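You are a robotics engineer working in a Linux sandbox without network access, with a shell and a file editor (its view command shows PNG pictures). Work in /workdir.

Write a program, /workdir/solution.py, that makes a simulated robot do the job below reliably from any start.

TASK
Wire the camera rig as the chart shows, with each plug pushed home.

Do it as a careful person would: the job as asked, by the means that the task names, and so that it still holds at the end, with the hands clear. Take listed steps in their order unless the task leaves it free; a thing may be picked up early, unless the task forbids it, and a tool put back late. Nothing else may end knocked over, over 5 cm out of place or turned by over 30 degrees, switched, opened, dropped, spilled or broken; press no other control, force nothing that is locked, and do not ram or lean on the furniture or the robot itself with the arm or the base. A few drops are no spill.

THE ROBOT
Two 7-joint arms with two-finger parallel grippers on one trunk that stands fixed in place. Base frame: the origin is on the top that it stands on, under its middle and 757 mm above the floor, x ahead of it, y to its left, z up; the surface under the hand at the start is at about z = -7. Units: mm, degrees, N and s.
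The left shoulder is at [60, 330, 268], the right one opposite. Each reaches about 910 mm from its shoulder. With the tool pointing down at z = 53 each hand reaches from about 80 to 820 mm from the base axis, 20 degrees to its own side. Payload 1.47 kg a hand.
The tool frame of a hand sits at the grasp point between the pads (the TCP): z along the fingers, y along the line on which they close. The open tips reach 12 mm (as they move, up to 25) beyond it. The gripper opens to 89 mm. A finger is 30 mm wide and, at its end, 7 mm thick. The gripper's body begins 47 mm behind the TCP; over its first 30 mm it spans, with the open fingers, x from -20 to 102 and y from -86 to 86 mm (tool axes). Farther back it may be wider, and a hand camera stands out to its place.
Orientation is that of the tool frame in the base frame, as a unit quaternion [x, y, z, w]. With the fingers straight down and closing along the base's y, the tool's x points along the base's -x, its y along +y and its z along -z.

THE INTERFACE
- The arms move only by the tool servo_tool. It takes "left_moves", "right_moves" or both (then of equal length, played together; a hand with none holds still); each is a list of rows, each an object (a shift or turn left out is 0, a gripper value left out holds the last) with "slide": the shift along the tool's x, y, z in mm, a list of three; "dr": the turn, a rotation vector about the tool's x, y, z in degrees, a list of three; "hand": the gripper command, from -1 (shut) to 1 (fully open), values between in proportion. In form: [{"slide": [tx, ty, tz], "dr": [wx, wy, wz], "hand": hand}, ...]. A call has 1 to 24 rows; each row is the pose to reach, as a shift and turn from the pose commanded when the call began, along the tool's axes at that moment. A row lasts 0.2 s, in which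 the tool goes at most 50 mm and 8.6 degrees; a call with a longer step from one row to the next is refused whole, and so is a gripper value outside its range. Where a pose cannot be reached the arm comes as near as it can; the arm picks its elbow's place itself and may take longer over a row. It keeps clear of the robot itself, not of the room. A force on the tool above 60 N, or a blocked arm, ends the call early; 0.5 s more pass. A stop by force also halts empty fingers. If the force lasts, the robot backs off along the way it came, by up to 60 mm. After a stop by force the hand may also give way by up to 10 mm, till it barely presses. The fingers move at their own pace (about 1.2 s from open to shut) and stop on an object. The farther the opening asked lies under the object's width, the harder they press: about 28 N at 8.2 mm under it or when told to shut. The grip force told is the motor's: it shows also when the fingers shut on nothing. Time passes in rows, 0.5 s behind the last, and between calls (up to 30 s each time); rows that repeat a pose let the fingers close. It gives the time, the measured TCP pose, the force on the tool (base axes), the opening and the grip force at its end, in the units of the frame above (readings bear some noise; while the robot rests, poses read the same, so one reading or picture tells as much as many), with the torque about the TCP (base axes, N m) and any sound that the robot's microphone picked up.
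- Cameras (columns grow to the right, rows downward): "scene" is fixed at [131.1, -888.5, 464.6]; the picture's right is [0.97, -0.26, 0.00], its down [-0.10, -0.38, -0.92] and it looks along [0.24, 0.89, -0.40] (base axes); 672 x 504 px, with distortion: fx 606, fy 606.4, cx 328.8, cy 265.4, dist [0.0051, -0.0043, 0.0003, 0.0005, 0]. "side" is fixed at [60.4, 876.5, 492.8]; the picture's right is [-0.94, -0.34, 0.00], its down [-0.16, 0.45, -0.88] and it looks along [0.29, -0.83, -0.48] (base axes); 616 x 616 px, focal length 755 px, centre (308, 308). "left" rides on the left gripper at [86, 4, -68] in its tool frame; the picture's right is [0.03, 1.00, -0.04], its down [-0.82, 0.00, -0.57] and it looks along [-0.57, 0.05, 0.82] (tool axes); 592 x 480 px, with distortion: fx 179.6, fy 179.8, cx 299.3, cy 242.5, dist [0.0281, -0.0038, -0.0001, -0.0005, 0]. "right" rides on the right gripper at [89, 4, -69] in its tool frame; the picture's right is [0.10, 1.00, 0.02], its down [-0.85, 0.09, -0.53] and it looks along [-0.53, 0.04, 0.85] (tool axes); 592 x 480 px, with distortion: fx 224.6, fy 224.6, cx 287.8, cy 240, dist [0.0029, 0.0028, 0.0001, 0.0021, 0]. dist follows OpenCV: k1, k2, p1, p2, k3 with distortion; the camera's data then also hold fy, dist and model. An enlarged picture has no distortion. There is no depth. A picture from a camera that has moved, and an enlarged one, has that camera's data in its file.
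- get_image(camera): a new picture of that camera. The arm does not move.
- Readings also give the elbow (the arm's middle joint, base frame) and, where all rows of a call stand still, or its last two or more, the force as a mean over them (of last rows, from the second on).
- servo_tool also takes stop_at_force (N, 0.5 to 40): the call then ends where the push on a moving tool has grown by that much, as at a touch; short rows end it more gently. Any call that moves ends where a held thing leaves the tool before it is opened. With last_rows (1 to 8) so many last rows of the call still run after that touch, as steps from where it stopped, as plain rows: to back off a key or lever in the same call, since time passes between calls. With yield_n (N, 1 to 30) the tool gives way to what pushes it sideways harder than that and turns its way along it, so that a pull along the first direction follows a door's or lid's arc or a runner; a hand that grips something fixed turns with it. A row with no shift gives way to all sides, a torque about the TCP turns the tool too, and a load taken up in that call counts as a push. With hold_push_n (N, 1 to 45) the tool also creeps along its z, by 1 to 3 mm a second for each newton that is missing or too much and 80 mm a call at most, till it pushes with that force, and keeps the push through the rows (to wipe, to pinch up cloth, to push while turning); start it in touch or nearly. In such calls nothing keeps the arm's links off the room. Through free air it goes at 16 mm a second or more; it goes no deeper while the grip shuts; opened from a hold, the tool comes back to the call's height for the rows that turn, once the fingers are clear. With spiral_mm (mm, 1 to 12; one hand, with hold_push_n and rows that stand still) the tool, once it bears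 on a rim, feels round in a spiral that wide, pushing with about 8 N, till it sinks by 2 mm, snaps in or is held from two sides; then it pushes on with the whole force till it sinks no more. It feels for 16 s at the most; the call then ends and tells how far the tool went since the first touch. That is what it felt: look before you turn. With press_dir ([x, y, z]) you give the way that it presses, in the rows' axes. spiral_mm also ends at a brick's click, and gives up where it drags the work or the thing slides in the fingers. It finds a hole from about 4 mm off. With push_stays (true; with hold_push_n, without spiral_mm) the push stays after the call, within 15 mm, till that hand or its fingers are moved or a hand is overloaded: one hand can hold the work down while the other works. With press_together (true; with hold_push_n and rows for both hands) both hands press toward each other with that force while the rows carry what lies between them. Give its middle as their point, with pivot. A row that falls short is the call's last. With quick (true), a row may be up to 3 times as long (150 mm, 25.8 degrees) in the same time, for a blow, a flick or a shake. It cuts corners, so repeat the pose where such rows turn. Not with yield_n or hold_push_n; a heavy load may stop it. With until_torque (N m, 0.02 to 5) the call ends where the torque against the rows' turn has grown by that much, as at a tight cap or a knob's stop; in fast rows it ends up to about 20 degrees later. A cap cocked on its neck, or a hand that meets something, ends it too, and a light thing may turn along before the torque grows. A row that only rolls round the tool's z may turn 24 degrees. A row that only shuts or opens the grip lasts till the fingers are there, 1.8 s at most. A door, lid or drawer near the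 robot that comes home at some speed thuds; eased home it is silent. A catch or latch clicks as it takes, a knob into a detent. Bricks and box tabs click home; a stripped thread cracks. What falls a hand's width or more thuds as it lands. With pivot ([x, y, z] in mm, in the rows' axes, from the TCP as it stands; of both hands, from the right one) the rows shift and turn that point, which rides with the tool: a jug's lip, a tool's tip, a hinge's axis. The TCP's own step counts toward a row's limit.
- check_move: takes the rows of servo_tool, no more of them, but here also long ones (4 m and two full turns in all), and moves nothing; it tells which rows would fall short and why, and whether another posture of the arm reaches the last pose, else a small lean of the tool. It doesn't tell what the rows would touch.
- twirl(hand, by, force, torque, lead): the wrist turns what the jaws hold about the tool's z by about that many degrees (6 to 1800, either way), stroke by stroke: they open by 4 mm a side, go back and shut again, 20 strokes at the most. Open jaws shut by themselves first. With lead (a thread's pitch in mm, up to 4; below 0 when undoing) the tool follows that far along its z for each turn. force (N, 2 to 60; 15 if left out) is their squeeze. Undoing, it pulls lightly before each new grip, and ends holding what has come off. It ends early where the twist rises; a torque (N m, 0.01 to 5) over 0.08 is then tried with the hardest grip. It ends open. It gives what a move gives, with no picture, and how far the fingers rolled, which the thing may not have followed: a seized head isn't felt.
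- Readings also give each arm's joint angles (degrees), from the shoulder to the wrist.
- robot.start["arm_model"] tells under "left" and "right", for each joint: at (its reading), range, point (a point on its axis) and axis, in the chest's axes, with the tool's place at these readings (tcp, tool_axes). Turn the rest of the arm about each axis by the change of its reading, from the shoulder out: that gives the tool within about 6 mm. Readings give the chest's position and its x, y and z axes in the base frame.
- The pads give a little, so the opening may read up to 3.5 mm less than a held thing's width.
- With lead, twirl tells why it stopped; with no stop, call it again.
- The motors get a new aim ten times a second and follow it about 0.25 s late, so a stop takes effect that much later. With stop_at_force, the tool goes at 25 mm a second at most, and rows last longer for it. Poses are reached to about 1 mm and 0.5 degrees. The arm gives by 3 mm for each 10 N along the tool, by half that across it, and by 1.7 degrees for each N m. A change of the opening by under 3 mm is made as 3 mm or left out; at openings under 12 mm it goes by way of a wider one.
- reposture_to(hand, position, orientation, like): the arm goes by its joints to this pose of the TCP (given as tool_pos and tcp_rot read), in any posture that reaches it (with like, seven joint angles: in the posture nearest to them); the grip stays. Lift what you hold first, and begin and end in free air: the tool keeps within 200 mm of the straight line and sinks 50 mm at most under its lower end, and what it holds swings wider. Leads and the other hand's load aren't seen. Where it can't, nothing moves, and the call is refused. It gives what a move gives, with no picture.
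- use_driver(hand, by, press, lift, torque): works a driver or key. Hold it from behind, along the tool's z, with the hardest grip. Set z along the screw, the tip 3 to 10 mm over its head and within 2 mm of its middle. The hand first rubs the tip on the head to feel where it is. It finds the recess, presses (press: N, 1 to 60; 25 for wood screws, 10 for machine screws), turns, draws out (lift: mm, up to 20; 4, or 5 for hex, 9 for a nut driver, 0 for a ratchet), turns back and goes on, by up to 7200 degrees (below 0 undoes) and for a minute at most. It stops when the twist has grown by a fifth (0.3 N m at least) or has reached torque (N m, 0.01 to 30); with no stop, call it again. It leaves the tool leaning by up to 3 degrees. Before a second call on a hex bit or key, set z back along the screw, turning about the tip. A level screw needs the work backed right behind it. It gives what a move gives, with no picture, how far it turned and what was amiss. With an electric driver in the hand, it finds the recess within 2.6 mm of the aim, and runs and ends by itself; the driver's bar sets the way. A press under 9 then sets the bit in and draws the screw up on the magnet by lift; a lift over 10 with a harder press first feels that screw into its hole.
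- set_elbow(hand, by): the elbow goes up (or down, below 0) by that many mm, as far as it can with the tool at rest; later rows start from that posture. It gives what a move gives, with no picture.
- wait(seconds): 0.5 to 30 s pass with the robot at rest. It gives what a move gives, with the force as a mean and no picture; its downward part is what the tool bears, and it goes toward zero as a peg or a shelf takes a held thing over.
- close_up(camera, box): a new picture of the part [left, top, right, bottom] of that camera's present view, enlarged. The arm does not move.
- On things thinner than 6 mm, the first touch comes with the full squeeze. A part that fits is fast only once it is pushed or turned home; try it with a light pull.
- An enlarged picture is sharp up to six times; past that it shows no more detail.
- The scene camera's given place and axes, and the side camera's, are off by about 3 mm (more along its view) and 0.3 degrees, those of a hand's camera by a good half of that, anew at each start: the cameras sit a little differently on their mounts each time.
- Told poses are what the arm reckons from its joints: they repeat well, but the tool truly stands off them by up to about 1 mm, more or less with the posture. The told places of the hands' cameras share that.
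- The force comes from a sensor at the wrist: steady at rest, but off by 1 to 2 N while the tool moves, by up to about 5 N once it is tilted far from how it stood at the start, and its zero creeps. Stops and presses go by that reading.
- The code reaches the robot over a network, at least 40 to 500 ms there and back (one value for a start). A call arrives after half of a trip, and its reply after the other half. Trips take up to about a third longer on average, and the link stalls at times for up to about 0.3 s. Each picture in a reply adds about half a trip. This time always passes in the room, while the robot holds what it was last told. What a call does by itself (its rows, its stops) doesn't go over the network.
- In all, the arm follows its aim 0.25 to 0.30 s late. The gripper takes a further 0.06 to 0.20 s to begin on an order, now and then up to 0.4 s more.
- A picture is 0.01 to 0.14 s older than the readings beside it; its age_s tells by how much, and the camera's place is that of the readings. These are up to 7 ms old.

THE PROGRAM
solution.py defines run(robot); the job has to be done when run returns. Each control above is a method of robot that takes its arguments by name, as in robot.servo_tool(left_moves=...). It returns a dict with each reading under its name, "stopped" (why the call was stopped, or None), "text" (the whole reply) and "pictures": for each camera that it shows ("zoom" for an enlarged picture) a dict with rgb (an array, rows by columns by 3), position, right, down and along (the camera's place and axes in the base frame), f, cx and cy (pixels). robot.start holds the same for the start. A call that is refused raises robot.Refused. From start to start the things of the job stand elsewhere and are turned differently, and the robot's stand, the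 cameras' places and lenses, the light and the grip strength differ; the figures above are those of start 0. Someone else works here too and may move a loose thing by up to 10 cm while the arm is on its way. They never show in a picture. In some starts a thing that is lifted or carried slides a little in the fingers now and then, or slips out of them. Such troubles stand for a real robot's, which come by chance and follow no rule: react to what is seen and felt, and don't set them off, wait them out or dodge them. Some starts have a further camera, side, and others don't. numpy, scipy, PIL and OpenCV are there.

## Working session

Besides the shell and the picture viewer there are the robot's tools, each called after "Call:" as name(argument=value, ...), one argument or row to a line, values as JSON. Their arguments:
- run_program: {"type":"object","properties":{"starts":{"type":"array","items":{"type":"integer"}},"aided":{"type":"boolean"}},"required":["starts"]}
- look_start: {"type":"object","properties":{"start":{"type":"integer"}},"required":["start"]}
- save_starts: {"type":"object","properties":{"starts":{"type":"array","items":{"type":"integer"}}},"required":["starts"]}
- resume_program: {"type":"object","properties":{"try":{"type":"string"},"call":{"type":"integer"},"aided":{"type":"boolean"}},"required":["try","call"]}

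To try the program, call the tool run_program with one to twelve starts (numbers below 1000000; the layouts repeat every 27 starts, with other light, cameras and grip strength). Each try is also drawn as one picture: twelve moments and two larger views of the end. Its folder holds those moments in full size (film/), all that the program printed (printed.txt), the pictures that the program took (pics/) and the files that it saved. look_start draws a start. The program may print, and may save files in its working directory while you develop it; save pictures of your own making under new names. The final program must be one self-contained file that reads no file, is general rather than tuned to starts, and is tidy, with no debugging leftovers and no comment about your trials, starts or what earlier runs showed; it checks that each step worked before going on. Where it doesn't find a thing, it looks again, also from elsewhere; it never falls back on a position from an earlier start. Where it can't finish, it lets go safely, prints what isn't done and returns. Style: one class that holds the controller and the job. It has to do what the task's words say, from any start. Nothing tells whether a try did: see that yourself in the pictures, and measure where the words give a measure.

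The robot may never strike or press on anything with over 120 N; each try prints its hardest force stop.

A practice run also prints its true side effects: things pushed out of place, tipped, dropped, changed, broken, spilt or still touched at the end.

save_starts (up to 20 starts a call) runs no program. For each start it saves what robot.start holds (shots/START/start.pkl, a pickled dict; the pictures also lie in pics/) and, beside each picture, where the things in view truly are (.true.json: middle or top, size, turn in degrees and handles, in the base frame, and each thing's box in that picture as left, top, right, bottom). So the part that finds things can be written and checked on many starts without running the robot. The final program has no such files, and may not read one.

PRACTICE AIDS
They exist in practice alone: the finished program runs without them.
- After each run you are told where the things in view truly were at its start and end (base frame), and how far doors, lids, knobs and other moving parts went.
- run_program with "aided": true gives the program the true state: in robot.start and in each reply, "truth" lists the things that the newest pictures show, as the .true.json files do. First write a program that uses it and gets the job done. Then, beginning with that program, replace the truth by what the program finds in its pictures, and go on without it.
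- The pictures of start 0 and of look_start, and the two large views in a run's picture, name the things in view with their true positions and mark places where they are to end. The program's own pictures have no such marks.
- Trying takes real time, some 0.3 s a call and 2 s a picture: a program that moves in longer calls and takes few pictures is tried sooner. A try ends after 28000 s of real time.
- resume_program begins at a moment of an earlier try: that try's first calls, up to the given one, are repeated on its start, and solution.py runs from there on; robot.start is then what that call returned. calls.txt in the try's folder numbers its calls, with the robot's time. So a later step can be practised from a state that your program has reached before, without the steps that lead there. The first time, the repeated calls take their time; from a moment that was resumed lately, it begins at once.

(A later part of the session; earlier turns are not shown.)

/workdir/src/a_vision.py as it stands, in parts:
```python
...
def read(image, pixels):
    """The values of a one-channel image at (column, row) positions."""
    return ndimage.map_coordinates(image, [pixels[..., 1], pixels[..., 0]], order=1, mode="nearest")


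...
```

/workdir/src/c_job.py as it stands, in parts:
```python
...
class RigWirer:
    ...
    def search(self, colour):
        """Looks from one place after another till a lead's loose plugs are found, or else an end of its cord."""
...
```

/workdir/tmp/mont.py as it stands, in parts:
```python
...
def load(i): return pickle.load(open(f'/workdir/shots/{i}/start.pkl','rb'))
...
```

```bash
cd /workdir && cat src/b_plan.py; cat src/z_debug.py
```

```text
def fit_loose_plug(views, kind, scale, guess):
    """The pose of a plug that may lie raised, tilted or rolled, from one view behind and one beside it."""
    level = fit_plug(views[:1], kind, scale, guess, lattice(span(9, 1), span(3, 1), [0], span(6, 2), [0], [0]),
                     np.array([5, 3, 0.1, 5, 0.1, 0.1]))
    to_eye = (views[0].position - level.pose[:3]) @ turn(level.pose[3])
    fits = []
    for roll in (0,) if kind.round else (0, 30, -30, 60, -60, 90):
        trials = lattice(span(1.5, 1.5), span(2.4, 1.2), np.arange(0, 22, 3), [0], span(30, 6), [roll])
        trials[:, :2] += np.outer(trials[:, 2], to_eye[:2] / to_eye[2])
        fits.append(fit_plug(views, kind, scale, level.pose, trials, np.array([15, 8, 10, 5, 15, 60])))
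        if fits[-1].seen > 0.75:
            break
    return max(fits, key=lambda fit: fit.seen - 0.03 * (abs(fit.pose[5]) > 20))


def follow(plan, colour, start, length):
    """Poses (x, y, heading) along a cord, backward from a start and under other leads, as far as it shows."""
    bends, behind = span(24, 3.0), lattice(-CORD_STEP * np.arange(0.5, 4.1, 0.5), [0])
    path, lost, shown = [start], 0, 1
    while len(path) * CORD_STEP < length and lost < 4:
        trials = path[-1] + lattice([0], [0], bends)
        own, any_lead = (read(image, cells(plan, placed(trials, behind))) @ np.linspace(0.22, 0.03, len(behind))
                         for image in (plan.ridges[colour], plan.leads))
        best = (own + 0.35 * (any_lead - own) * (own.max() < 0.4) - 0.002 * np.abs(bends)).argmax()
        path.append(np.r_[placed(trials[best], behind)[1], trials[best, 2]])
        if own[best] > 0.2:
            lost, shown = 0, len(path)
        else:
            lost += 0.3 if any_lead[best] > 0.5 else 1
    return np.array(path[:shown])


def trace_cord(plug):
    """Poses (x, y, heading toward the plug) along the half of a cord that is next to a plug."""
    start = shifted(on_plan(plug.plan, plug.pose), -BODY_LENGTH / 2 - BOOT_LENGTH)
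    return follow(plug.plan, plug.colour, flat(start), CORD_LENGTH / 2)


def cord_ends(plan, colour):
    """The two ends of the longest run of a cord in a plan, as stand-ins for plugs that don't show."""
    ridge, longest, about = plan.ridges[colour], [], [0, 0, 180]
    seeds = plan.points[ridge > 0.7][:, :2]
    for seed in seeds[::len(seeds) // 30 + 1]:
        trials = np.r_[seed, 0] + lattice([0], [0], np.arange(0, 180, 6))
        start = trials[read(ridge, cells(plan, placed(trials, lattice(span(14, 2), [0])))).sum(1).argmax()]
        run = np.vstack([follow(plan, colour, start + about, CORD_LENGTH)[:0:-1] - about,
                         follow(plan, colour, start, CORD_LENGTH)])
        longest = max(longest, run, key=len)
    runs = (longest, longest[::-1] + about) if len(longest) > 15 else ()
    return [Record(colour=colour, pose=make_pose([*run[0, :2], plan.corner[2]], wrap(run[0, 2])), score=0.0,
                   plan=plan, cord=run[5:45]) for run in runs]


def buried(plug):
    """How far behind a plug's middle its lead runs under other ones."""
    plan, pose = plug.plan, on_plan(plug.plan, plug.pose)
    others = np.max([share for colour, share in plan.shares.items() if colour != plug.colour], axis=0)
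    hidden = cv2.blur(others - plan.shares[plug.colour], [int(2.5 / plan.step)] * 2)
    body = np.arange(2 - BODY_LENGTH / 2, BODY_LENGTH / 2 + BOOT_LENGTH, 2.0)
    half_widths = np.where(body < BODY_LENGTH / 2 - 1, PLUGS[plug.colour].width / 2 - 2.5, 0)
    points = [placed(flat(pose), lattice([-back], np.linspace(-half, half, 5)))
              for back, half in zip(body, half_widths)]
    points += list(placed(plug.cord[:28], lattice(span(2, 1), [0])))
    behind = np.r_[body, BODY_LENGTH / 2 + BOOT_LENGTH + CORD_STEP * np.arange(len(points) - len(body))]
    return behind[read(hidden, cells(plan, np.array(points))).max(1) > 0.3]


def is_overlaid(plug):
    """Whether another lead lies over a plug where the fingers would take it."""
    return np.count_nonzero(np.abs(buried(plug) - GRIP_BACK) < FINGER_WIDTH / 2 + 2) > 0


def find_cord(plan, colour, guess):
    """The stretch of a cord (x, y, heading) that lies nearest to a guess; None if there is none."""
    offsets = lattice(span(12, 0.5), span(20, 4))
    trials = np.c_[placed(guess, offsets[:, :1] * [0, 1]), guess[2] + offsets[:, 1]]
    support = read(plan.shares[colour], cells(plan, placed(trials, lattice(span(14, 2), span(2, 1))))).mean(1)
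    best = (support - np.abs(offsets) @ [0.01, 0.002]).argmax()
    return trials[best] if support[best] > 0.45 else None


def on_plan(plan, pose):
    """The pose at which a thing shows in a plan, if it stands higher than the plan's level."""
    ray = pose[:3] - plan.eye
    return make_pose(plan.eye + ray * (plan.corner[2] - plan.eye[2]) / ray[2], pose[3])


def is_left_end(plug, other):
    """Whether a plug is the left one once its lead is laid as a plain U that opens toward the rig."""
    mine, theirs = (cord[:26][-1] for cord in (plug.cord, other.cord))
    chord = heading(theirs - mine)
    return mine[2] - theirs[2] + wrap(chord - mine[2] - 180) + wrap(theirs[2] - chord) > 0


# ----------------------------------------------------------------------------------- planning

def stretch(hand, pose):
    return float(np.linalg.norm(pose[:2] - SHOULDER[hand]))


def strain(hand, pose):
    """0 for a pose that the arm takes with ease, growing to 1 at the limits of its reach and twist."""
    twist = SIDE[hand] * (pose[3] - heading(pose[:2] - SHOULDER[hand]))
    lean = pose[4] * np.cos(np.radians(twist))
    radius = stretch(hand, pose) - lean * (5.0 if lean > 0 else 2.5)
    return max(0.0, 1 - min((twist - TWIST[0]) / 25, (TWIST[1] - twist) / 25,
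                            (radius - REACH[0]) / 25, (REACH[1] - radius) / 120,
                            (stretch(OTHER[hand], pose) - ARM_ROOM) / 25))


def wound(pose, like):
    """The pose with so many whole turns added that its yaw comes nearest to like."""
    return np.r_[pose[:3], wrap(pose[3], like), pose[4:]]


def holds(pose):
    """Each hand that can take a pose, with the pose as that hand's wrist would be wound."""
    ways = [(hand, wound(pose, SIDE[hand] * like)) for hand in HANDS for like in (0, 360)]
    return [(hand, way) for hand, way in ways if strain(hand, way) <= 1]


def waypoints(hand, start, goal, pace):
    """Poses from start to goal, a row apart, on a line that bends round the shoulder."""
    way = goal - start
    count = int(max(np.linalg.norm(way[:3]) / pace, np.linalg.norm(way[3:]) / 7.0)) + 1
    poses = start + np.outer(np.arange(1, count + 1) / count, way)
    least = min(stretch(hand, start), stretch(hand, goal), REACH[0] + 30)
    for pose in poses:
        pose[:2] = SHOULDER[hand] + (pose[:2] - SHOULDER[hand]) * np.clip(least / stretch(hand, pose), 1, 1.3)
    return list(poses)


def hand_outline(pose, opening):
    """Points on the underside of the fingers, the gripper and its camera at a pose."""
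    half, edge = opening / 2, FINGER_WIDTH / 2
    levels = [(-edge, edge, half + FINGER_THICKNESS, 0), (-edge, edge, half + 12, 15), (-edge, edge, half + 20, 30),
              (-edge, edge, 48, 45), (-edge, edge, 64, 60), (-22, 22, 52, 72), (-38, 38, 52, 105),
              (0, 62, 18, 98), (-112, 0, 22, 88)]
    points = np.concatenate([lattice(np.linspace(back, front, 5), np.linspace(-side, side, 7), [height - TIP_REACH])
                             for back, front, side, height in levels])
    return pose[:3] + points @ turn(*pose[3:]).T


def clutter(plan, plug, cord=()):
    """An image of the plan that is 1 on all leads, but for one plug and the given poses of its cord."""
    own, kind = plan.shares[plug.colour].copy(), PLUGS[plug.colour]
    pose, end = flat(on_plan(plan, plug.pose)), BODY_LENGTH / 2 + 3
    erase(own, plan, pose, -end, end, kind.width / 2 + 1.5)
    erase(own, plan, pose, -end - BOOT_LENGTH, 0, 5.0)
    for stretch_of_cord in cord:
        erase(own, plan, stretch_of_cord, -4, 4, CORD / 2 + 1.2)
    others = np.max([share for colour, share in plan.shares.items() if colour != plug.colour], axis=0)
    erase(others, plan, pose, end - 5, end + kind.pin, kind.hole[0] / 2 + 1.0)
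    return np.maximum(own, cv2.morphologyEx(others, cv2.MORPH_OPEN, np.ones([int(2.5 / plan.step)] * 2)))


def covered(image, plan, poses, back, front, sides, step=1.0):
    """The area that is set in an image of the plan, within a rectangle at each of the poses."""
    points = lattice(np.arange(back, front + 0.1, step), np.arange(min(sides), max(sides) + 0.1, step))
    return step * step * read(image, cells(plan, placed(poses, points))).sum(-1)


def landings(plan, plug, cord, grip, width, wary):
    """Ways to put the open fingers down at a grip, or to slide them to a plug, as (pose, opening), best first.

    They keep off other plugs and the plug's own cord; if wary, off other cords too.
    """
    strangers = clutter(plan, plug, cord)
    own, block = clutter(plan, plug) - strangers, np.ones([int(7 / plan.step)] * 2)
    bulk = cv2.blur(cv2.dilate(cv2.morphologyEx(strangers, cv2.MORPH_OPEN, block), block), block.shape)
    obstacles, ways, reach = bulk + strangers * (1.0 if wary else 0.15), [], FINGER_WIDTH / 2 + 2
    for ahead, *gaps in lattice(np.arange(-55, 46, 5) if width > 2 * CORD else [0], [2.0, 4.5], [2.0, 4.5]):
        pose, inner = flat(shifted(grip, ahead)), width / 2 + np.array(gaps)
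        cost = max(0.8 * ahead, -0.3 * ahead) + 12 * (ahead != 0) + 2 * (9 - sum(gaps))
        cost += covered(strangers, plan, pose, -reach, reach, inner * [1, -1]) * (1.0 if wary else 0.3)
        for sides in (inner[:, None] + [-1, FINGER_THICKNESS + 1]) * [[1], [-1]]:
            cost += covered(obstacles, plan, pose, -reach, reach, sides)
            cost += covered(own, plan, pose, -reach, max(0, -ahead), sides)
        ways.append((cost, shifted(grip, ahead, (gaps[0] - gaps[1]) / 2), inner.sum()))
    return [way[1:] for way in sorted(ways, key=lambda way: way[0])]


def hanging_loop(ends, ahead):
    """About where a lead comes to lie that is plugged in at both ends, as points seen from above."""
    sag = 290 - 0.5 * np.linalg.norm(ends[0] - ends[1])
    t = np.linspace(0, 1, 60)[:, None]
    loop = ends[0] + (ends[1] - ends[0]) * t * t * (3 - 2 * t) - ahead * (42 + 3 * sag * t * (1 - t))
    return np.vstack([ends[0], loop, ends[1]])[:, :2]


def harm(loop, plugs, others):
    """How much it covers, sweeps and drags another lead if a lead is first brought from plugs to loop."""
    swept = cv2.convexHull(np.vstack([loop] + [plug.cord[:, :2] for plug in plugs]).astype(np.float32))
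    cost = 0.0
    for other in others:
        depths = np.array([cv2.pointPolygonTest(swept, point[:2].tolist(), True) for point in other.cord])
        inside, clearance = ramp(depths, -25, 10), np.linalg.norm(loop - other.pose[:2], axis=1).min()
        cost += 0.5 * inside[0] + 0.3 * inside.mean() + ramp(clearance, 50, 15)
    for plug in plugs if others else []:
        along = cells(plug.plan, placed(plug.cord, lattice(span(2, 1), [0])))
        hidden = read(plug.plan.shares[others[0].colour], along) * (1 - read(plug.plan.shares[plug.colour], along))
        cost += 0.7 * ramp(hidden.sum(), 1.5, 4)
    return cost


def lead_order(loops, plugs):
    """The order of the leads in which the earlier ones upset the later ones least; slack ones first."""
    costs = {(first, later): harm(loops[first], plugs[first], plugs[later])
             + np.linalg.norm(loops[first][0] - loops[first][-1]) / 300 for first, later in permutations(loops, 2)}
    return min(permutations(loops), key=lambda order: sum(costs[pair] for pair in combinations(order, 2)))


# ===== development layer =====
import pickle as _pk, time as _time, traceback as _tb
np.set_printoptions(precision=1, suppress=True, linewidth=250)
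_D = dict(call=0, ev=[], t=0.0, truth=None, job=None, log=None)

def _log(*a):
    if _D['log'] is None: _D['log'] = open('log.txt', 'w')
    print(f"[{_D['call']} {_D['t']:.0f}]", *a, file=_D['log'], flush=True)

def _fmt(x):
    if isinstance(x, Record):
        return '{' + ' '.join(f'{k}={_fmt(v)}' for k, v in vars(x).items() if k not in ('plan', 'seen_from', 'cord', 'axes', 'rgb', 'shares', 'points', 'view')) + '}'
    if isinstance(x, (list, tuple)): return '[' + ', '.join(_fmt(v) for v in x) + ']'
    if isinstance(x, (float, np.floating)): return f'{x:.2f}'
    return ' '.join(str(x).split())

class _Spy:
    def __init__(s, robot): s._r = robot; s.start = robot.start; s.Refused = robot.Refused
    def __getattr__(s, name):
        def call(**kw):
            _D['call'] += 1
            try: r = getattr(s._r, name)(**kw)
            except Exception as e:
                _log('REFUSED', name, e); raise
            if r.get('time') is not None: _D['t'] = r['time']
            for p in r.get('pictures', {}).values(): p['call'] = _D['call']
            if r.get('pictures'): _D['truth'] = r.get('truth')
            if name == 'check_move' and 'short' in r['text']: _log('   check', r['text'][:300].replace('\n', ' '))
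            if name in ('servo_tool', 'reposture_to', 'wait'):
                h = kw.get('hand') or ('left' if 'left_moves' in kw else 'right')
                extra = [l[:110] for l in r['text'].split('\n') if not l.startswith(('left_', 'right_', 'chest', 'time', 'stops so far')) and 'joints allow' not in l]
                _log('   .', h[0], len(kw.get(h + '_moves', [])), {k: v for k, v in kw.items() if k in ('stop_at_force', 'hold_push_n', 'spiral_mm')} or '',
                     r[h + '_tool_pos'], 'F', r[h + '_ft_force'], 'w', r[h + '_gripper_width'], r[h + '_gripper_force'], 'J', [round(a) for a in r[h + '_joint angles']], *extra)
            return r
        return call

def _lite(v): return Record(**{k: x for k, x in vars(v).items() if k != 'rgb'})
_make_view, _make_plan, _fit_plug, _landings = make_view, make_plan, fit_plug, landings
def make_view(p, *a):
    v = _make_view(p, *a); v.call = p.get('call', 0); return v
def _rig():
    j = _D['job']; return Record(origin=j.origin, yaw=j.yaw, scale=j.scale, sockets=[Record(**vars(s)) for s in j.sockets])
def make_plan(views, *a):
    _D['ev'].append(dict(tag='plan', call=_D['call'], views=[_lite(v) for v in views], args=a[:-1], rig=_rig(), truth=_D['truth'], where=_D['where'][-1])); return _make_plan(views, *a)
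def _true(pose, kind, scale, guess):
    T = [t for t in _D['truth'] or [] if 'plug' in t['name']]; off = scale * (kind.pin - 10.3) / 2
    c = pose[:3] + turn(*pose[3:])[:, 0] * off
    T = [t for t in T if np.linalg.norm(t['centre'] - c) < 11]
    if T:
        t = min(T, key=lambda t: np.linalg.norm(t['centre'] - c)); dy = wrap(t.get('yaw', 0) + 90 - guess[3])
        return np.r_[(t['centre'] - guess[:3]) @ turn(*guess[3:]) - [off, 0, 0], dy, t.get('tilt', 90) - 90 - guess[4]]
def _record(views, kind, scale, guess, f, held=False):
    tr = _true(f.pose, kind, scale, guess)
    _log('  fit', _D['where'][-1], np.r_[(f.pose - guess)[:3] @ turn(*guess[3:]), wrap((f.pose - guess)[3:])], f'{f.seen:.2f}', 'true', tr)
    _D['ev'].append(dict(tag='fit', call=_D['call'], views=[_lite(v) for v in views], kind=kind, scale=scale, guess=guess, fit=Record(pose=f.pose.copy(), seen=f.seen), true=tr, where=_D['where'][-1], colour=_D.get('colour')))
def fit_plug(views, kind, scale, guess, trials, doubt, held=False):
    f = _fit_plug(views, kind, scale, guess, trials, doubt, held)
    if _D['where'][-1] != 'close_look': _record(views, kind, scale, guess, f)
    return f
_fit_loose_plug = fit_loose_plug
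def fit_loose_plug(views, kind, scale, guess):
    f = _fit_loose_plug(views, kind, scale, guess); _record(views, kind, scale, guess, f); return f
def landings(plan, plug, cord, grip, width, slide):
    w = _landings(plan, plug, cord, grip, width, slide)
    _log('  landing', round(float(covered(clutter(plan, plug, cord), plan, flat(grip), -17, 17, (-w[0][1] / 2 - 8, w[0][1] / 2 + 8)))), (w[0][0] - grip)[:3] @ turn(grip[3]), round(w[0][1] - width, 1))
    _D['ev'].append(dict(tag='landing', call=_D['call'], way=(0, *w[0]), grip=grip)); return w
_D['where'] = ['']
def _wrap(name, show_args, show_result):
    fn = getattr(RigWirer, name, None)
    if fn is None: return
    def method(self, *a, **k):
        if name == 'wire': _D['colour'] = a[0]
        if show_args: _log('>', name, _fmt(a))
        _D['where'].append(name); r = fn(self, *a, **k); _D['where'].pop()
        if show_result: _log('<', name, _fmt(r))
        if name == 'plug_in': _pk.dump(_D['ev'], open('ev.pkl', 'wb'))
        return r
    setattr(RigWirer, name, method)
for _n in ('overview',): _wrap(_n, 0, 0)
for _n in ('wire', 'plug_in', 'lay_down', 'press_home'): _wrap(_n, 1, 0)
for _n in ('search', 'close_look', 'look_in_hand', 'gap', 'fetch', 'grip', 'carry', 'insert', 'choose_order', 'free_place', 'read_chart', 'push', 'hidden_plugs', 'check_plugs'): _wrap(_n, 0, 1)

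_guarded = RigWirer.guarded
def _g(self, step, *a):
    if step == self.clear_hands: return _guarded(self, step, *a)
    def traced(*a):
        try: return step(*a)
        except Exception: _log('EXC', _tb.format_exc()); raise
    return _guarded(self, traced, *a)
RigWirer.guarded = _g

def run(robot):
    t = _time.time(); c = _time.process_time(); job = _D['job'] = RigWirer(_Spy(robot))
    try: job.run()
    except Exception: print(_tb.format_exc()[-700:]); _log(_tb.format_exc())
    _log('END', _fmt(_rig()), job.mounts, 'real', round(_time.time() - t), 'cpu', round(_time.process_time() - c))
    _pk.dump(_D['ev'], open('ev.pkl', 'wb'))
```

```bash
cd /workdir && sed -n 1,175p src/a_vision.py
```

```text
"""Wires the camera rig: six leads, each from its device to its socket on the controller.

The hand cameras find the rig, its sockets and the loose plugs. Each plug is taken from above,
measured in the fingers, felt into its socket and pushed till it snaps; then it is looked at.
Lengths are in mm, angles in degrees and forces in N. The rig's frame has its origin on the mat
under the middle of the controller's face, x into the rig and y to the left. A pose is
(x, y, z, yaw, pitch, roll); a level hand has its fingers down and its camera behind them, and a
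hand's yaw counts the whole turns of its wrist.
"""

from contextlib import suppress
from itertools import combinations, permutations, product
from types import SimpleNamespace as Record

import cv2
import numpy as np
from scipy import ndimage
from scipy.optimize import least_squares
from scipy.spatial.transform import Rotation

# The robot.
HANDS = ("left", "right")
SIDE = {"left": 1, "right": -1}
OTHER = {"left": "right", "right": "left"}
SHOULDER = {"left": np.array([60.0, 330.0]), "right": np.array([60.0, -330.0])}
FINGERS_DOWN = np.diag([-1.0, 1.0, -1.0])
FULL_OPENING = 89.0
TIP_REACH = 25.0
FINGER_WIDTH, FINGER_THICKNESS = 31.0, 7.0
UP = np.array([0.0, 0.0, 1.0])

# The parts at their nominal size; all of them share one scale, which is measured.
BODY_LENGTH, BOOT_LENGTH, BODY_HEIGHT = 32.0, 10.3, 12.5
CORD, CORD_LENGTH = 4.0, 400.0
JACK = Record(round=True, width=12.6, pin=29.2, hole=(7.1, 7.1))
USB = Record(round=False, width=18.0, pin=9.0, hole=(12.75, 5.25))
BARREL = Record(round=True, width=12.6, pin=9.5, hole=(6.25, 6.25))
NETWORK = Record(round=False, width=18.0, pin=13.0, hole=(12.45, 8.75))
SMALL_JACK = Record(round=True, width=12.6, pin=13.5, hole=(4.25, 4.25))
PLUGS = {"red": JACK, "blue": USB, "black": BARREL, "green": NETWORK, "white": USB, "yellow": SMALL_JACK}
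# Against the mat: the hue, how far that may be off, and the strength.
TINTS = {"red": (13, 26, 1.0), "yellow": (72, 18, 1.1), "green": (126, 22, 0.72), "blue": (235, 34, 0.48)}
GREY_HUE = 32.0

# The rig from left to right, which is the chart from top to bottom.
SOCKET_KINDS = (JACK, USB, BARREL, NETWORK, USB, SMALL_JACK)
DEVICE_NAMES = ("STOP BUTTON", "CAMERA A", "POWER", "NETWORK", "CAMERA B", "LOAD CELL")
PORT_NAMES = ("STOP", "USB 1", "DC IN", "LAN", "USB 2", "FORCE")
DEVICE_PLACES = np.array([390.0, 295.0, 200.0, -200.0, -295.0, -390.0])
PORT_PLACES = np.array([105.0, 63.0, 21.0, -21.0, -63.0, -105.0])
SOCKET_HEIGHT = 33.0

# The way of working.
REACH = (200.0, 690.0)  # from the shoulder, with the fingers straight down
ARM_ROOM = 160.0  # from the other shoulder
TWIST = (-35.0, 385.0)  # of the hand, outward from the line from the shoulder
GRIP_BACK = 9.0  # of the fingers' middle behind the body's middle
GRIP_HEIGHT, CARRY_HEIGHT, HOVER_HEIGHT = 26.0, 80.0, 150.0  # of the TCP over the mat
LEAN = -20.0  # the pitch of a hand that works near the robot's foot
SAG = 0.5  # of a hand that feels its way ahead
NO_PLACE = 2000.0  # the cost of finding no place for a plug
WIDE_OPENING = 38.0  # for letting go on the mat
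TOUCH_FORCE, DRAG_FORCE, SNAG_FORCE, PUSH_FORCE = 4.0, 6.0, 10.0, 48.0
CORD_STEP = 5.0  # between the points of a traced cord


# ---------------------------------------------------------------------------------- geometry

def turn(yaw, pitch=0.0, roll=0.0):
    """Axes with x toward the heading yaw, the nose up by pitch and the left side up by roll."""
    return Rotation.from_euler("ZYX", np.stack([yaw, -pitch, roll], -1), degrees=True).as_matrix()


def angles(axes):
    return Rotation.from_matrix(axes).as_euler("ZYX", degrees=True) * [1, -1, 1]


def make_pose(place, yaw, pitch=0.0, roll=0.0):
    return np.r_[place, yaw, pitch, roll].astype(float)


def shifted(pose, ahead=0.0, left=0.0, up=0.0):
    return pose + np.r_[turn(pose[3]) @ [ahead, left, up], 0, 0, 0]


def at_height(pose, z):
    return np.r_[pose[:2], z, pose[3:]]


def flat(pose):
    """A pose as seen from above: (x, y, heading)."""
    return pose[[0, 1, 3]]


def distance(one, other):
    """The distance between two points or poses, as seen from above."""
    return float(np.linalg.norm(one[:2] - other[:2]))


def heading(vector):
    return float(np.degrees(np.arctan2(vector[1], vector[0])))


def wrap(angle, middle=0.0):
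    return (angle - middle + 180.0) % 360.0 - 180.0 + middle


def ramp(value, zero, one):
    return np.clip((value - zero) / (one - zero), 0.0, 1.0)


def lattice(*axes):
    """Every combination of the values given for each axis, as rows."""
    return np.stack(np.meshgrid(*axes, indexing="ij"), -1).reshape(-1, len(axes)).astype(float)


def span(reach, step):
    return np.arange(-reach, reach + step / 2, step)


def intersect(rays):
    """The point nearest to rays that are given as (origin, point on the ray)."""
    matrix, vector = np.zeros((3, 3)), np.zeros(3)
    for origin, point in rays:
        way = (point - origin) / np.linalg.norm(point - origin)
        across = np.eye(3) - np.outer(way, way)
        matrix += across
        vector += across @ origin
    return np.linalg.solve(matrix, vector)


# ----------------------------------------------------------------------------------- cameras

def make_view(picture, tcp, tool):
    """A hand camera's picture with its lens, its pose and the tool's pose."""
    return Record(
        rgb=np.asarray(picture["rgb"]),
        position=np.array(picture["position"], float),
        axes=np.array([picture["right"], picture["down"], picture["along"]], float),
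        focal=np.array([picture["f"], picture.get("fy", picture["f"])], float),
        centre=np.array([picture["cx"], picture["cy"]], float),
        dist=np.array(picture.get("dist", np.zeros(5)), float),
        tcp=tcp,
        tool=tool,
    )


def remount(view, error):
    """The view with its camera shifted and turned by six numbers in the tool's axes."""
    fixed = Record(**vars(view))
    fixed.position = view.position + view.tool @ error[:3]
    fixed.axes = view.axes @ Rotation.from_rotvec(view.tool @ error[3:], degrees=True).as_matrix().T
    return fixed


def project(view, points):
    local = (np.asarray(points, float) - view.position) @ view.axes.T
    flat = np.clip(local[..., :2] / np.maximum(local[..., 2:], 1e-3), -2.2, 2.2)
    if view.dist.any():
        k1, k2, p1, p2, k3 = view.dist
        x, y = flat[..., 0], flat[..., 1]
        r = np.minimum(x * x + y * y, 5.0)
        gain = 1 + r * (k1 + r * (k2 + r * k3))
        flat = np.stack([x * gain + 2 * p1 * x * y + p2 * (r + 2 * x * x),
                         y * gain + p1 * (r + 2 * y * y) + 2 * p2 * x * y], -1)
    return flat * view.focal + view.centre


def read(image, pixels):
    """The values of a one-channel image at (column, row) positions."""
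    return ndimage.map_coordinates(image, [pixels[..., 1], pixels[..., 0]], order=1, mode="nearest")


def rectify(view, points):
    """The colours at a grid of points, and which of the points show above the finger tips."""
```

```bash
cd /workdir && ls runs | tail -14; cat tmp/lg.sh; cat tmp/odd.sh; cat tmp/ed.py; cat tmp/res.py | head -40
```

```text
016_start25
016_start26
017_start32
017_start33
017_start34
017_start35
017_start37
017_start39
017_start40
017_start41
017_start43
017_start51
017_start52
017_start54
#!/bin/bash
# lg.sh run from to
d=$(printf "/workdir/runs/%03d_start%s" ${1%.*} ${1#*.})
awk -F'[][ ]' -v a=$2 -v b=$3 '$2>=a && $2<=b' $d/log.txt | sed -E "s/(left|right) joints allow a turn[^]]*\]//; s/stops so far[^N]*N//; s/$([ -z "$4" ] && echo 'J \[[^]]*\]' || echo ZZZ)//; s/'stop_at_force': //; s/ +/ /g; s/\((left|right) hand\): //; s/the force on the tool changed by as much as was asked.*/FORCE/; s/the (left|right) tool went since the first touch/went/; s/, / /g" | cut -c1-210
#!/bin/sh
# only the goes that did not run straight through
python /workdir/tmp/brief.py "$@" | grep -E "==|order|^t |MISS|!|reloc|drag|PRESS|pop|thud|EXC|REFUSED|ROLL|gap" | sed -E 's/ gap(-?[0-9.]+)\/\.([0-9]+)/ \1\/\2/g'
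A,B,C,Z='/workdir/src/a_vision.py','/workdir/src/b_plan.py','/workdir/src/c_job.py','/workdir/src/z_debug.py'
def sub(path, old, new, count=1):
    s=open(path).read()
    assert s.count(old)>=1, old
    open(path,'w').write(s.replace(old,new,count))
def between(path, a, b, new):
    s=open(path).read(); i=s.index(a); j=s.index(b,i) if b else len(s)
    open(path,'w').write(s[:i]+new+s[j:])

def _resume(robot):
    robot.start["pictures"] = {h: robot.get_image(camera=h)["pictures"][h] for h in HANDS}
    job = _D['job'] = RigWirer(_Spy(robot)); return job
```

```bash
cd /workdir && d=$(ls -d runs/017*51*); echo $d; grep -n "J \[" $d/log.txt | grep " \. l " | awk '{print}' | python3 -c "
import sys,re
prev=None
for l in sys.stdin:
    m=re.search(r'\[(\d+) (\d+)\].*? l (\d+).*?(\[[-\d., ]+\]) F.*J (\[[-\d, ]+\])(.*)',l)
    J=eval(m.group(5))
    if max(abs(J[0]),abs(J[2]))>85 or abs(J[1])>65:
        print(m.group(1),m.group(4),J,m.group(6)[:80])
" | head -70
```

```text
runs/017_start51
18 [466.0, 389.4, 86.4] [68, -23, -88, 153, -45, 15, -175] 
48 [393.8, 207.9, 40.4] [-81, -6, 103, 152, 13, 27, 174] 
49 [393.7, 207.5, 17.6] [-89, -16, 115, 151, 35, 26, 158] 
50 [393.7, 207.6, 17.5] [-89, -16, 115, 151, 35, 26, 158] 
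121 [475.3, 233.6, 141.6] [-74, 40, 94, 130, -44, 64, -149] 
122 [352.8, 149.5, 373.2] [-78, 35, 130, 109, -20, 102, -138] 
206 [306.6, 174.2, 30.2] [-42, -42, 87, 160, 66, 47, 151] 
207 [306.4, 174.0, 20.5] [-44, -41, 90, 159, 68, 45, 150] 
208 [306.5, 174.3, 20.2] [-45, -41, 90, 159, 69, 45, 150] 
236 [356.1, 165.5, 142.1] [88, -33, -57, 149, -34, 56, -148] 
238 [322.6, 92.4, 142.7] [98, -26, -55, 147, -27, 52, -141] 
241 [322.5, 92.7, 142.4] [98, -26, -55, 147, -28, 52, -141] 
242 [355.8, 164.4, 40.1] [113, -14, -88, 154, -28, 30, -155] 
243 [355.9, 163.6, 18.1] [130, -15, -107, 154, -36, 25, -149] 
244 [355.7, 163.6, 18.1] [130, -15, -107, 154, -36, 25, -149] 
245 [378.0, 117.5, 44.1] [141, -15, -110, 146, -28, 32, -141] 
247 [423.0, 105.7, 43.4] [152, -18, -123, 142, -40, 27, -133] 
248 [428.8, 103.0, 40.7] [153, -20, -124, 140, -41, 28, -132]  stopped in row 12 (left hand): the force on the tool changed by as much as was 
249 [431.8, 102.6, 40.4] [152, -21, -124, 139, -43, 28, -130]  the left tool went since the first touch: [2.7, -1.0, -0.3] stopped in row 3 (l
250 [432.1, 103.1, 40.6] [152, -21, -124, 139, -43, 29, -131] 
251 [432.4, 103.1, 40.6] [152, -21, -123, 139, -43, 29, -131] 
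252 [433.3, 102.8, 40.9] [152, -22, -123, 139, -43, 29, -131] 
253 [433.5, 102.7, 40.9] [152, -22, -123, 139, -43, 29, -131] 
254 [435.2, 102.4, 40.9] [152, -22, -123, 138, -43, 30, -131] 
255 [435.3, 102.5, 40.9] [152, -22, -123, 138, -43, 29, -131] 
256 [435.3, 102.5, 40.8] [151, -22, -123, 139, -43, 29, -131] 
257 [435.4, 102.3, 40.7] [152, -22, -123, 138, -44, 29, -130] 
258 [435.4, 102.3, 40.8] [152, -22, -123, 138, -44, 29, -131] 
259 [435.5, 102.3, 40.8] [152, -22, -123, 138, -44, 29, -130] 
260 [435.6, 102.2, 40.8] [152, -22, -123, 138, -44, 29, -130] 
261 [435.7, 102.4, 40.8] [151, -22, -123, 138, -44, 29, -131] 
262 [435.9, 102.4, 40.9] [152, -22, -124, 139, -43, 28, -132] 
263 [436.0, 102.4, 41.0] [152, -22, -124, 138, -42, 29, -132] 
264 [436.1, 102.2, 41.0] [153, -22, -124, 138, -43, 29, -131] 
265 [436.5, 102.1, 41.3] [152, -22, -123, 138, -44, 30, -131]  stopped in row 1 (left hand): the arm was blocked; the commanded pose is now th
266 [436.5, 102.1, 41.2] [152, -22, -123, 138, -44, 29, -131] 
267 [436.4, 102.1, 41.2] [152, -22, -123, 138, -44, 29, -130] 
268 [436.5, 102.2, 41.2] [152, -22, -123, 138, -44, 29, -131] 
269 [436.7, 102.1, 41.3] [152, -23, -123, 138, -44, 30, -131] 
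270 [437.7, 101.7, 41.1] [153, -22, -124, 138, -43, 29, -132]  heard: snap
271 [437.7, 101.7, 40.8] [153, -22, -124, 138, -43, 29, -131] 
272 [437.5, 101.7, 40.7] [153, -22, -125, 139, -44, 28, -130] 
273 [437.6, 101.6, 40.9] [153, -22, -124, 138, -44, 28, -130] 
274 [437.6, 101.6, 41.1] [153, -22, -124, 138, -44, 28, -130] 
275 [439.1, 103.5, 144.9] [109, -15, -77, 137, -27, 41, -143] 
276 [353.0, 148.6, 372.2] [96, -31, -48, 109, -17, 100, -142] 
279 [279.3, 590.9, 280.4] [40, -71, -52, 128, -50, 104, -120] 
286 [346.1, 436.3, 142.3] [53, -67, -65, 151, -58, 81, -101] 
288 [353.7, 149.3, 373.1] [109, -40, -52, 108, -24, 104, -134] 
319 [437.6, 341.8, 42.7] [98, -22, -104, 146, -39, 35, -168] 
321 [484.8, 329.1, 46.4] [111, -30, -112, 135, -45, 42, -162] 
322 [491.4, 326.7, 45.3] [112, -32, -113, 134, -45, 43, -162]  stopped in row 12 (left hand): the force on the tool changed by as much as was 
323 [497.0, 325.5, 47.1] [116, -34, -114, 130, -45, 48, -162]  the left tool went since the first touch: [5.6, -1.3, 1.6] stopped in row 3 (le
324 [497.5, 325.4, 45.6] [114, -33, -113, 132, -46, 45, -161]  heard: snap
325 [497.5, 325.4, 45.5] [114, -33, -113, 132, -46, 45, -161] 
326 [499.3, 324.2, 144.3] [96, -34, -88, 128, -40, 60, -164] 
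445 [179.0, -116.4, 157.4] [176, -39, -90, 122, -44, 65, -148]  left hand out of reach, approached as far as the arm can: row 20 (row 20: joint
446 [180.9, -118.9, 157.8] [176, -38, -91, 122, -43, 64, -140]  left hand out of reach, approached as far as the arm can: row 2 (row 2: joint 1
447 [180.9, -118.6, 158.1] [176, -36, -91, 122, -42, 63, -141]  left hand out of reach, approached as far as the arm can: row 1 (row 1: joint 1
448 [182.8, -120.4, 159.3] [175, -38, -90, 122, -43, 64, -132]  left hand out of reach, approached as far as the arm can: row 2 (row 2: joint 1
449 [182.4, -120.7, 159.1] [175, -36, -91, 122, -42, 63, -134]  left hand out of reach, approached as far as the arm can: row 1 (row 1: joint 1
450 [183.7, -122.4, 159.9] [175, -38, -90, 122, -44, 64, -123]  left hand out of reach, approached as far as the arm can: row 2 (row 2: joint 1
451 [185.3, -124.6, 160.7] [175, -38, -90, 122, -45, 64, -114]  left hand out of reach, approached as far as the arm can: row 2 (row 2: joint 1
452 [186.6, -125.1, 160.6] [175, -38, -90, 122, -45, 63, -115]  left hand out of reach, approached as far as the arm can: row 1 (row 1: joint 1
453 [279.8, 588.3, 283.5] [58, -90, -46, 126, -61, 125, -107] 
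458 [177.1, -115.4, 157.5] [175, -36, -91, 123, -42, 64, -152]  left hand out of reach, approached as far as the arm can: row 20 (row 20: joint
459 [178.4, -117.2, 157.5] [175, -37, -90, 123, -43, 64, -143]  left hand out of reach, approached as far as the arm can: row 2 (row 2: joint 1
460 [178.9, -118.2, 157.3] [176, -37, -91, 122, -43, 64, -143]  left hand out of reach, approached as far as the arm can: row 1 (row 1: joint 1
461 [180.7, -120.0, 158.6] [176, -37, -91, 122, -43, 64, -135]  left hand out of reach, approached as far as the arm can: row 2 (row 2: joint 1
462 [180.7, -120.2, 158.6] [176, -35, -92, 123, -41, 62, -137]  left hand out of reach, approached as far as the arm can: row 1 (row 1: joint 1Traceback (most recent call last):
  File "<string>", line 8, in <module>
    print(m.group(1),m.group(4),J,m.group(6)[:80])
    ~~~~~^^^^^^^^^^^^^^^^^^^^^^^^^^^^^^^^^^^^^^^^^
BrokenPipeError: [Errno 32] Broken pipe
```

```bash
cd /workdir && tmp/lg.sh 17.51 430 560 j | grep -v free_place | cut -c1-200 | awk 'NR<=22 || /> |< /' | head -90
```

```text
[430 957] . l 7 [173.2 -211.3 39.1] F [-0.3 0.2 0.5] w 20.1 0.0 J [54 34 26 108 -21 43 -140]
[431 959] . l 9 {4.0} [173.1 -211.1 18.5] F [-0.5 0.1 0.6] w 20.1 0.0 J [55 36 25 108 -22 42 -139]
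[432 961] . l 1 [173.4 -211.0 18.7] F [-0.4 0.2 0.4] w 12.7 26.5 J [55 36 25 108 -22 41 -139]
[432 961] < grip True
[432 961] < fetch {hand=left grip=[ 173.3 -211.3 18.2 -52.2 0. 0. ] part=body direct=True roll=0.00 back_out=0 behind=0 drag=False cost=1.47 slide=0.00 middle=[ 9.2 -0. -20.2]}
[433 974] . l 17 {10.0} [329.2 -44.8 43.9] F [-0.4 0.2 0.6] w 12.4 27.2 J [37 17 17 130 -9 34 -134]
[433 974] < carry True
[434 974] fit look_in_hand [ 0.1 -0.3 1. 0.2 -0.3 -0.1] 0.91 true None
[434 974] < look_in_hand {tip=[ 38.9 -0.2 -19.3] pitch=-0.30}
[435 977] . l 5 {10.0} [376.9 -57.1 45.8] F [-0.8 -0.1 0.6] w 12.4 26.3 J [35 23 16 121 -10 37 -137]
[436 981] . l 13 {4.0} [386.4 -60.3 44.5] F [-1.3 0.0 0.6] w 12.4 27.4 J [35 24 16 119 -10 38 -137] stopped in row 13 FORCE
[437 988] . l 3 {'hold_push_n': 6.0 'spiral_mm': 4} [396.2 -62.5 45.8] F [-2.0 0.0 0.5] w 12.4 27.0 J [33 26 17 115 -10 42 -139] went: [9.3 -2.1 1.3] heard: snap stopped in row 3 it sank and bears aga
[437 988] < push True
[437 988] < insert True
[438 990] . l 1 [396.2 -62.5 45.8] F [-0.8 0.2 0.6] w 22.0 0.2 J [33 26 17 115 -10 42 -139]
[439 994] . l 10 {np.float64(6.0)} [396.5 -62.8 142.2] F [-0.6 -0.2 0.5] w 22.3 0.1 J [31 17 20 111 -6 56 -142]
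[440 999] . l 18 [279.7 589.9 280.7] F [-0.5 -0.1 0.6] w 22.0 0.2 J [-12 -32 -30 133 -16 76 -154]
[441 1002] . r 13 [277.4 -139.9 372.7] F [0.0 -0.6 0.3] w 28.5 0.0 J [48 -32 -9 121 3 95 -124]
[443 1002] < search [{colour=yellow pose=[ 161.7 -255.9 -1.5 -90.9 0. 0. ] score=1.33}]
[443 1002] > plug_in [{colour=yellow pose=[ 161.7 -255.9 -1.5 -90.9 0. 0. ] score=1.33} {name=LOAD CELL colour=yellow place=[ 347.5 -344.5 24.8] filled=False}]
[444 1007] . r 13 [281.1 -592.4 280.3] F [-0.1 -0.3 0.1] w 28.5 0.1 J [21 -50 -51 131 -36 87 -135]
[445 1013] . l 22 [179.0 -116.4 157.4] F [-0.2 -0.1 0.8] w 22.0 0.1 J [176 -39 -90 122 -44 65 -148] left hand out of reach approached as far as the arm can: row 20 (row 20: joint 1 at its end (1 is at
[452 1021] < fetch None
[456 1030] < search [{colour=yellow pose=[ 161.7 -256.1 -1.5 -91.1 0. 0. ] score=1.33}]
[456 1030] > plug_in [{colour=yellow pose=[ 161.7 -256.1 -1.5 -91.1 0. 0. ] score=1.33} {name=LOAD CELL colour=yellow place=[ 347.5 -344.5 24.8] filled=False}]
[465 1049] < fetch None
[469 1059] < search [{colour=yellow pose=[ 161.7 -256.1 -1.5 -91. 0. 0. ] score=1.33}]
[469 1059] > plug_in [{colour=yellow pose=[ 161.7 -256.1 -1.5 -91. 0. 0. ] score=1.33} {name=LOAD CELL colour=yellow place=[ 347.5 -344.5 24.8] filled=False}]
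[478 1079] < fetch None
[482 1088] < search [{colour=yellow pose=[ 161.6 -256. -1.5 -91.1 0. 0. ] score=1.33}]
[482 1088] > plug_in [{colour=yellow pose=[ 161.6 -256. -1.5 -91.1 0. 0. ] score=1.33} {name=LOAD CELL colour=yellow place=[ 347.5 -344.5 24.8] filled=False}]
[491 1106] < fetch None
[495 1115] < search [{colour=yellow pose=[ 161.7 -256. -1.5 -91.2 0. 0. ] score=1.33}]
[495 1115] > plug_in [{colour=yellow pose=[ 161.7 -256. -1.5 -91.2 0. 0. ] score=1.33} {name=LOAD CELL colour=yellow place=[ 347.5 -344.5 24.8] filled=False}]
[504 1134] < fetch None
[508 1144] < search [{colour=yellow pose=[ 161.8 -255.9 -1.5 -91. 0. 0. ] score=1.33}]
[508 1144] > plug_in [{colour=yellow pose=[ 161.8 -255.9 -1.5 -91. 0. 0. ] score=1.33} {name=LOAD CELL colour=yellow place=[ 347.5 -344.5 24.8] filled=False}]
[517 1163] < fetch None
[521 1172] < search [{colour=yellow pose=[ 161.9 -255.9 -1.5 -91. 0. 0. ] score=1.33}]
[521 1172] > plug_in [{colour=yellow pose=[ 161.9 -255.9 -1.5 -91. 0. 0. ] score=1.33} {name=LOAD CELL colour=yellow place=[ 347.5 -344.5 24.8] filled=False}]
[530 1190] < fetch None
[533 1199] < gap 1.64
[535 1201] < gap 0.79
[537 1203] < gap 0.05
[539 1205] < gap 0.03
[542 1214] < gap 0.25
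[544 1216] < gap 1.60
[546 1217] < gap 0.60
[548 1219] < gap -0.01
[550 1221] < gap 1.24
[552 1223] < gap 1.06
[554 1225] < gap 1.80
[554 1225] < check_plugs None
[554 1225] > wire [red]
[554 1225] > wire [black]
[554 1225] > wire [green]
[554 1225] > wire [blue]
[554 1225] > wire [white]
[554 1225] > wire [yellow]
[558 1232] < search [{colour=yellow pose=[ 161.4 -255.9 -1.5 -91.2 0. 0. ] score=1.33}]
[558 1232] > plug_in [{colour=yellow pose=[ 161.4 -255.9 -1.5 -91.2 0. 0. ] score=1.33} {name=LOAD CELL colour=yellow place=[ 347.5 -344.5 24.8] filled=False}]
```

```bash
cd /workdir && python3 - <<'E'
import pickle,numpy as np
s=pickle.load(open('shots/0/start.pkl','rb'))
m=s['arm_model']
for h in ('left',):
    a=m[h]
    print(a.keys() if isinstance(a,dict) else type(a))
    for k,v in (a.items() if isinstance(a,dict) else enumerate(a)): print(k,v)
E
cat tmp/t32.py | head -40
```

```text
dict_keys(['at', 'range', 'point', 'axis', 'slides', 'tcp', 'tool_axes'])
at [32.36, -34.38, -17.37, 133.71, -9.89, 79.6, -160.28]
range [[-175.0, 175.0], [-116.0, 118.0], [-175.0, 175.0], [-3.0, 181.0], [-175.0, 175.0], [-95.0, 178.0], [-175.0, 175.0]]
point [[60.0, 330.0, 0.0], [60.0, 330.0, 0.0], [-79.8, 418.6, 241.8], [-36.4, 409.7, 270.1], [298.2, 304.1, 283.3], [298.2, 304.1, 283.3], [369.7, 278.5, 186.3]]
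axis [[0.0, 0.0, -1.0], [0.5352, 0.8447, 0.0], [0.477, -0.3022, -0.8253], [0.3026, 0.9381, -0.1686], [-0.9261, 0.3313, 0.1807], [0.3369, 0.9416, 0.0003], [0.0002, -0.0004, 1.0]]
slides [False, False, False, False, False, False, False]
tcp [369.7, 278.6, 36.5]
tool_axes [[-1.0, -0.0005, 0.0002], [-0.0005, 1.0, 0.0004], [-0.0002, 0.0004, -1.0]]
exec(open('/workdir/tmp/dev.py').read())
import re
M=pickle.load(open('shots/0/start.pkl','rb'))['arm_model']
def fk(h,J):
    m=M[h]; R=np.eye(3)
    for ax,at,a in zip(m['axis'],m['at'],J): R=R@Rotation.from_rotvec(np.array(ax)*(a-at),degrees=True).as_matrix()
    return R@np.array(m['tool_axes']).T
print({k:(type(v).__name__) for k,v in M['left'].items()})
A=[]
for run in sorted(glob.glob('runs/01[267]_*')):
    prev=None
    for l in open(run+'/log.txt'):
        if '   . ' in l:
            h='left' if ' . l' in l else 'right'; J=eval(re.search(r'J (\[.*?\])',l)[1]); a=angles(fk(h,J)@FINGERS_DOWN)
            if 'hold_push' in l:
                d=wrap(a-prev); A.append(d)
                if np.abs(d).max()>3.5: print(run,l.split()[0],d,J,re.search(r'touch: (\[.*?\])',l)[1])
            prev=a
print(len(A),np.mean(A,0),np.std(A,0))
```

```bash
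cd /workdir && cat > tmp/t33.py <<'E'
import re,glob,numpy as np
R=[]
for run in sorted(glob.glob('runs/01[2-9]_*')):
    cur=None; w=None
    txt=open(run+'/log.txt').read()
    sc=re.search(r'END.*scale=([\d.]+)',txt); sc=float(sc[1]) if sc else 1
    for l in txt.split('\n'):
        m=re.search(r'< close_look \{colour=(\w+) pose=\[(.*?)\]',l)
        if m: cur=(m[1],[float(x) for x in m[2].split()])
        m=re.search(r' w ([\d.]+) ([\d.]+)',l)
        if m and cur and float(m[2])>8:
            if cur[0] in('blue','white','green'): R.append((run[5:],l.split()[0],cur[0],cur[1][4],cur[1][5],round(float(m[1])/sc,1)))
            cur=None
        if '< fetch' in l: cur=None
a=np.array([r[4] for r in R]); print(len(a),np.histogram(np.abs(a),[0,2,4,6,8,10,15,20,30,45,70,100])[0])
for r in sorted(R,key=lambda r:abs(r[4])):
    if abs(r[4])>6 or r[5]>19: print(r)
E
python tmp/t33.py; grep -c "reposture" runs/017*/calls.txt
```

```text
runs/017_start32/calls.txt:6
runs/017_start33/calls.txt:4
runs/017_start34/calls.txt:2
runs/017_start35/calls.txt:2
runs/017_start37/calls.txt:0
runs/017_start39/calls.txt:1
runs/017_start40/calls.txt:0
runs/017_start41/calls.txt:2
runs/017_start43/calls.txt:2
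runs/017_start51/calls.txt:4
runs/017_start52/calls.txt:1
runs/017_start54/calls.txt:1Traceback (most recent call last):
  File "/workdir/tmp/t33.py", line 5, in <module>
    txt=open(run+'/log.txt').read()
        ~~~~^^^^^^^^^^^^^^^^
FileNotFoundError: [Errno 2] No such file or directory: 'runs/013_start16/log.txt'
```

```bash
cd /workdir && sed -i 's/01\[2-9\]/01[267]/' tmp/t33.py && python tmp/t33.py
```

```text
199 [83 93  7  0  1  4  7  3  1  0  0]
('012_start16', '[560', 'blue', -6.6, 1.9, 19.3)
('012_start9', '[236', 'white', -12.9, -8.5, 18.5)
('012_start16', '[999', 'blue', -19.0, 11.4, 19.6)
('016_start16', '[500', 'blue', -13.6, -12.0, 21.3)
('016_start16', '[514', 'blue', -12.9, -14.4, 21.3)
('016_start16', '[612', 'blue', -12.5, -14.7, 22.5)
('016_start16', '[800', 'blue', -11.0, -15.7, 20.7)
('017_start32', '[1140', 'white', -2.8, -15.7, 20.7)
('017_start32', '[1017', 'white', -2.3, -17.5, 21.4)
('016_start16', '[355', 'blue', -17.3, -18.0, 21.3)
('016_start16', '[724', 'blue', -10.5, -18.5, 21.3)
('016_start16', '[738', 'blue', -10.2, -18.8, 21.8)
('016_start16', '[626', 'blue', -10.9, -18.9, 21.8)
('017_start32', '[943', 'white', 0.6, -22.8, 21.4)
('017_start32', '[891', 'white', 0.2, -24.0, 21.1)
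('017_start32', '[998', 'white', -1.9, -25.5, 21.4)
('017_start32', '[310', 'white', -2.4, 38.3, 18.0)
```

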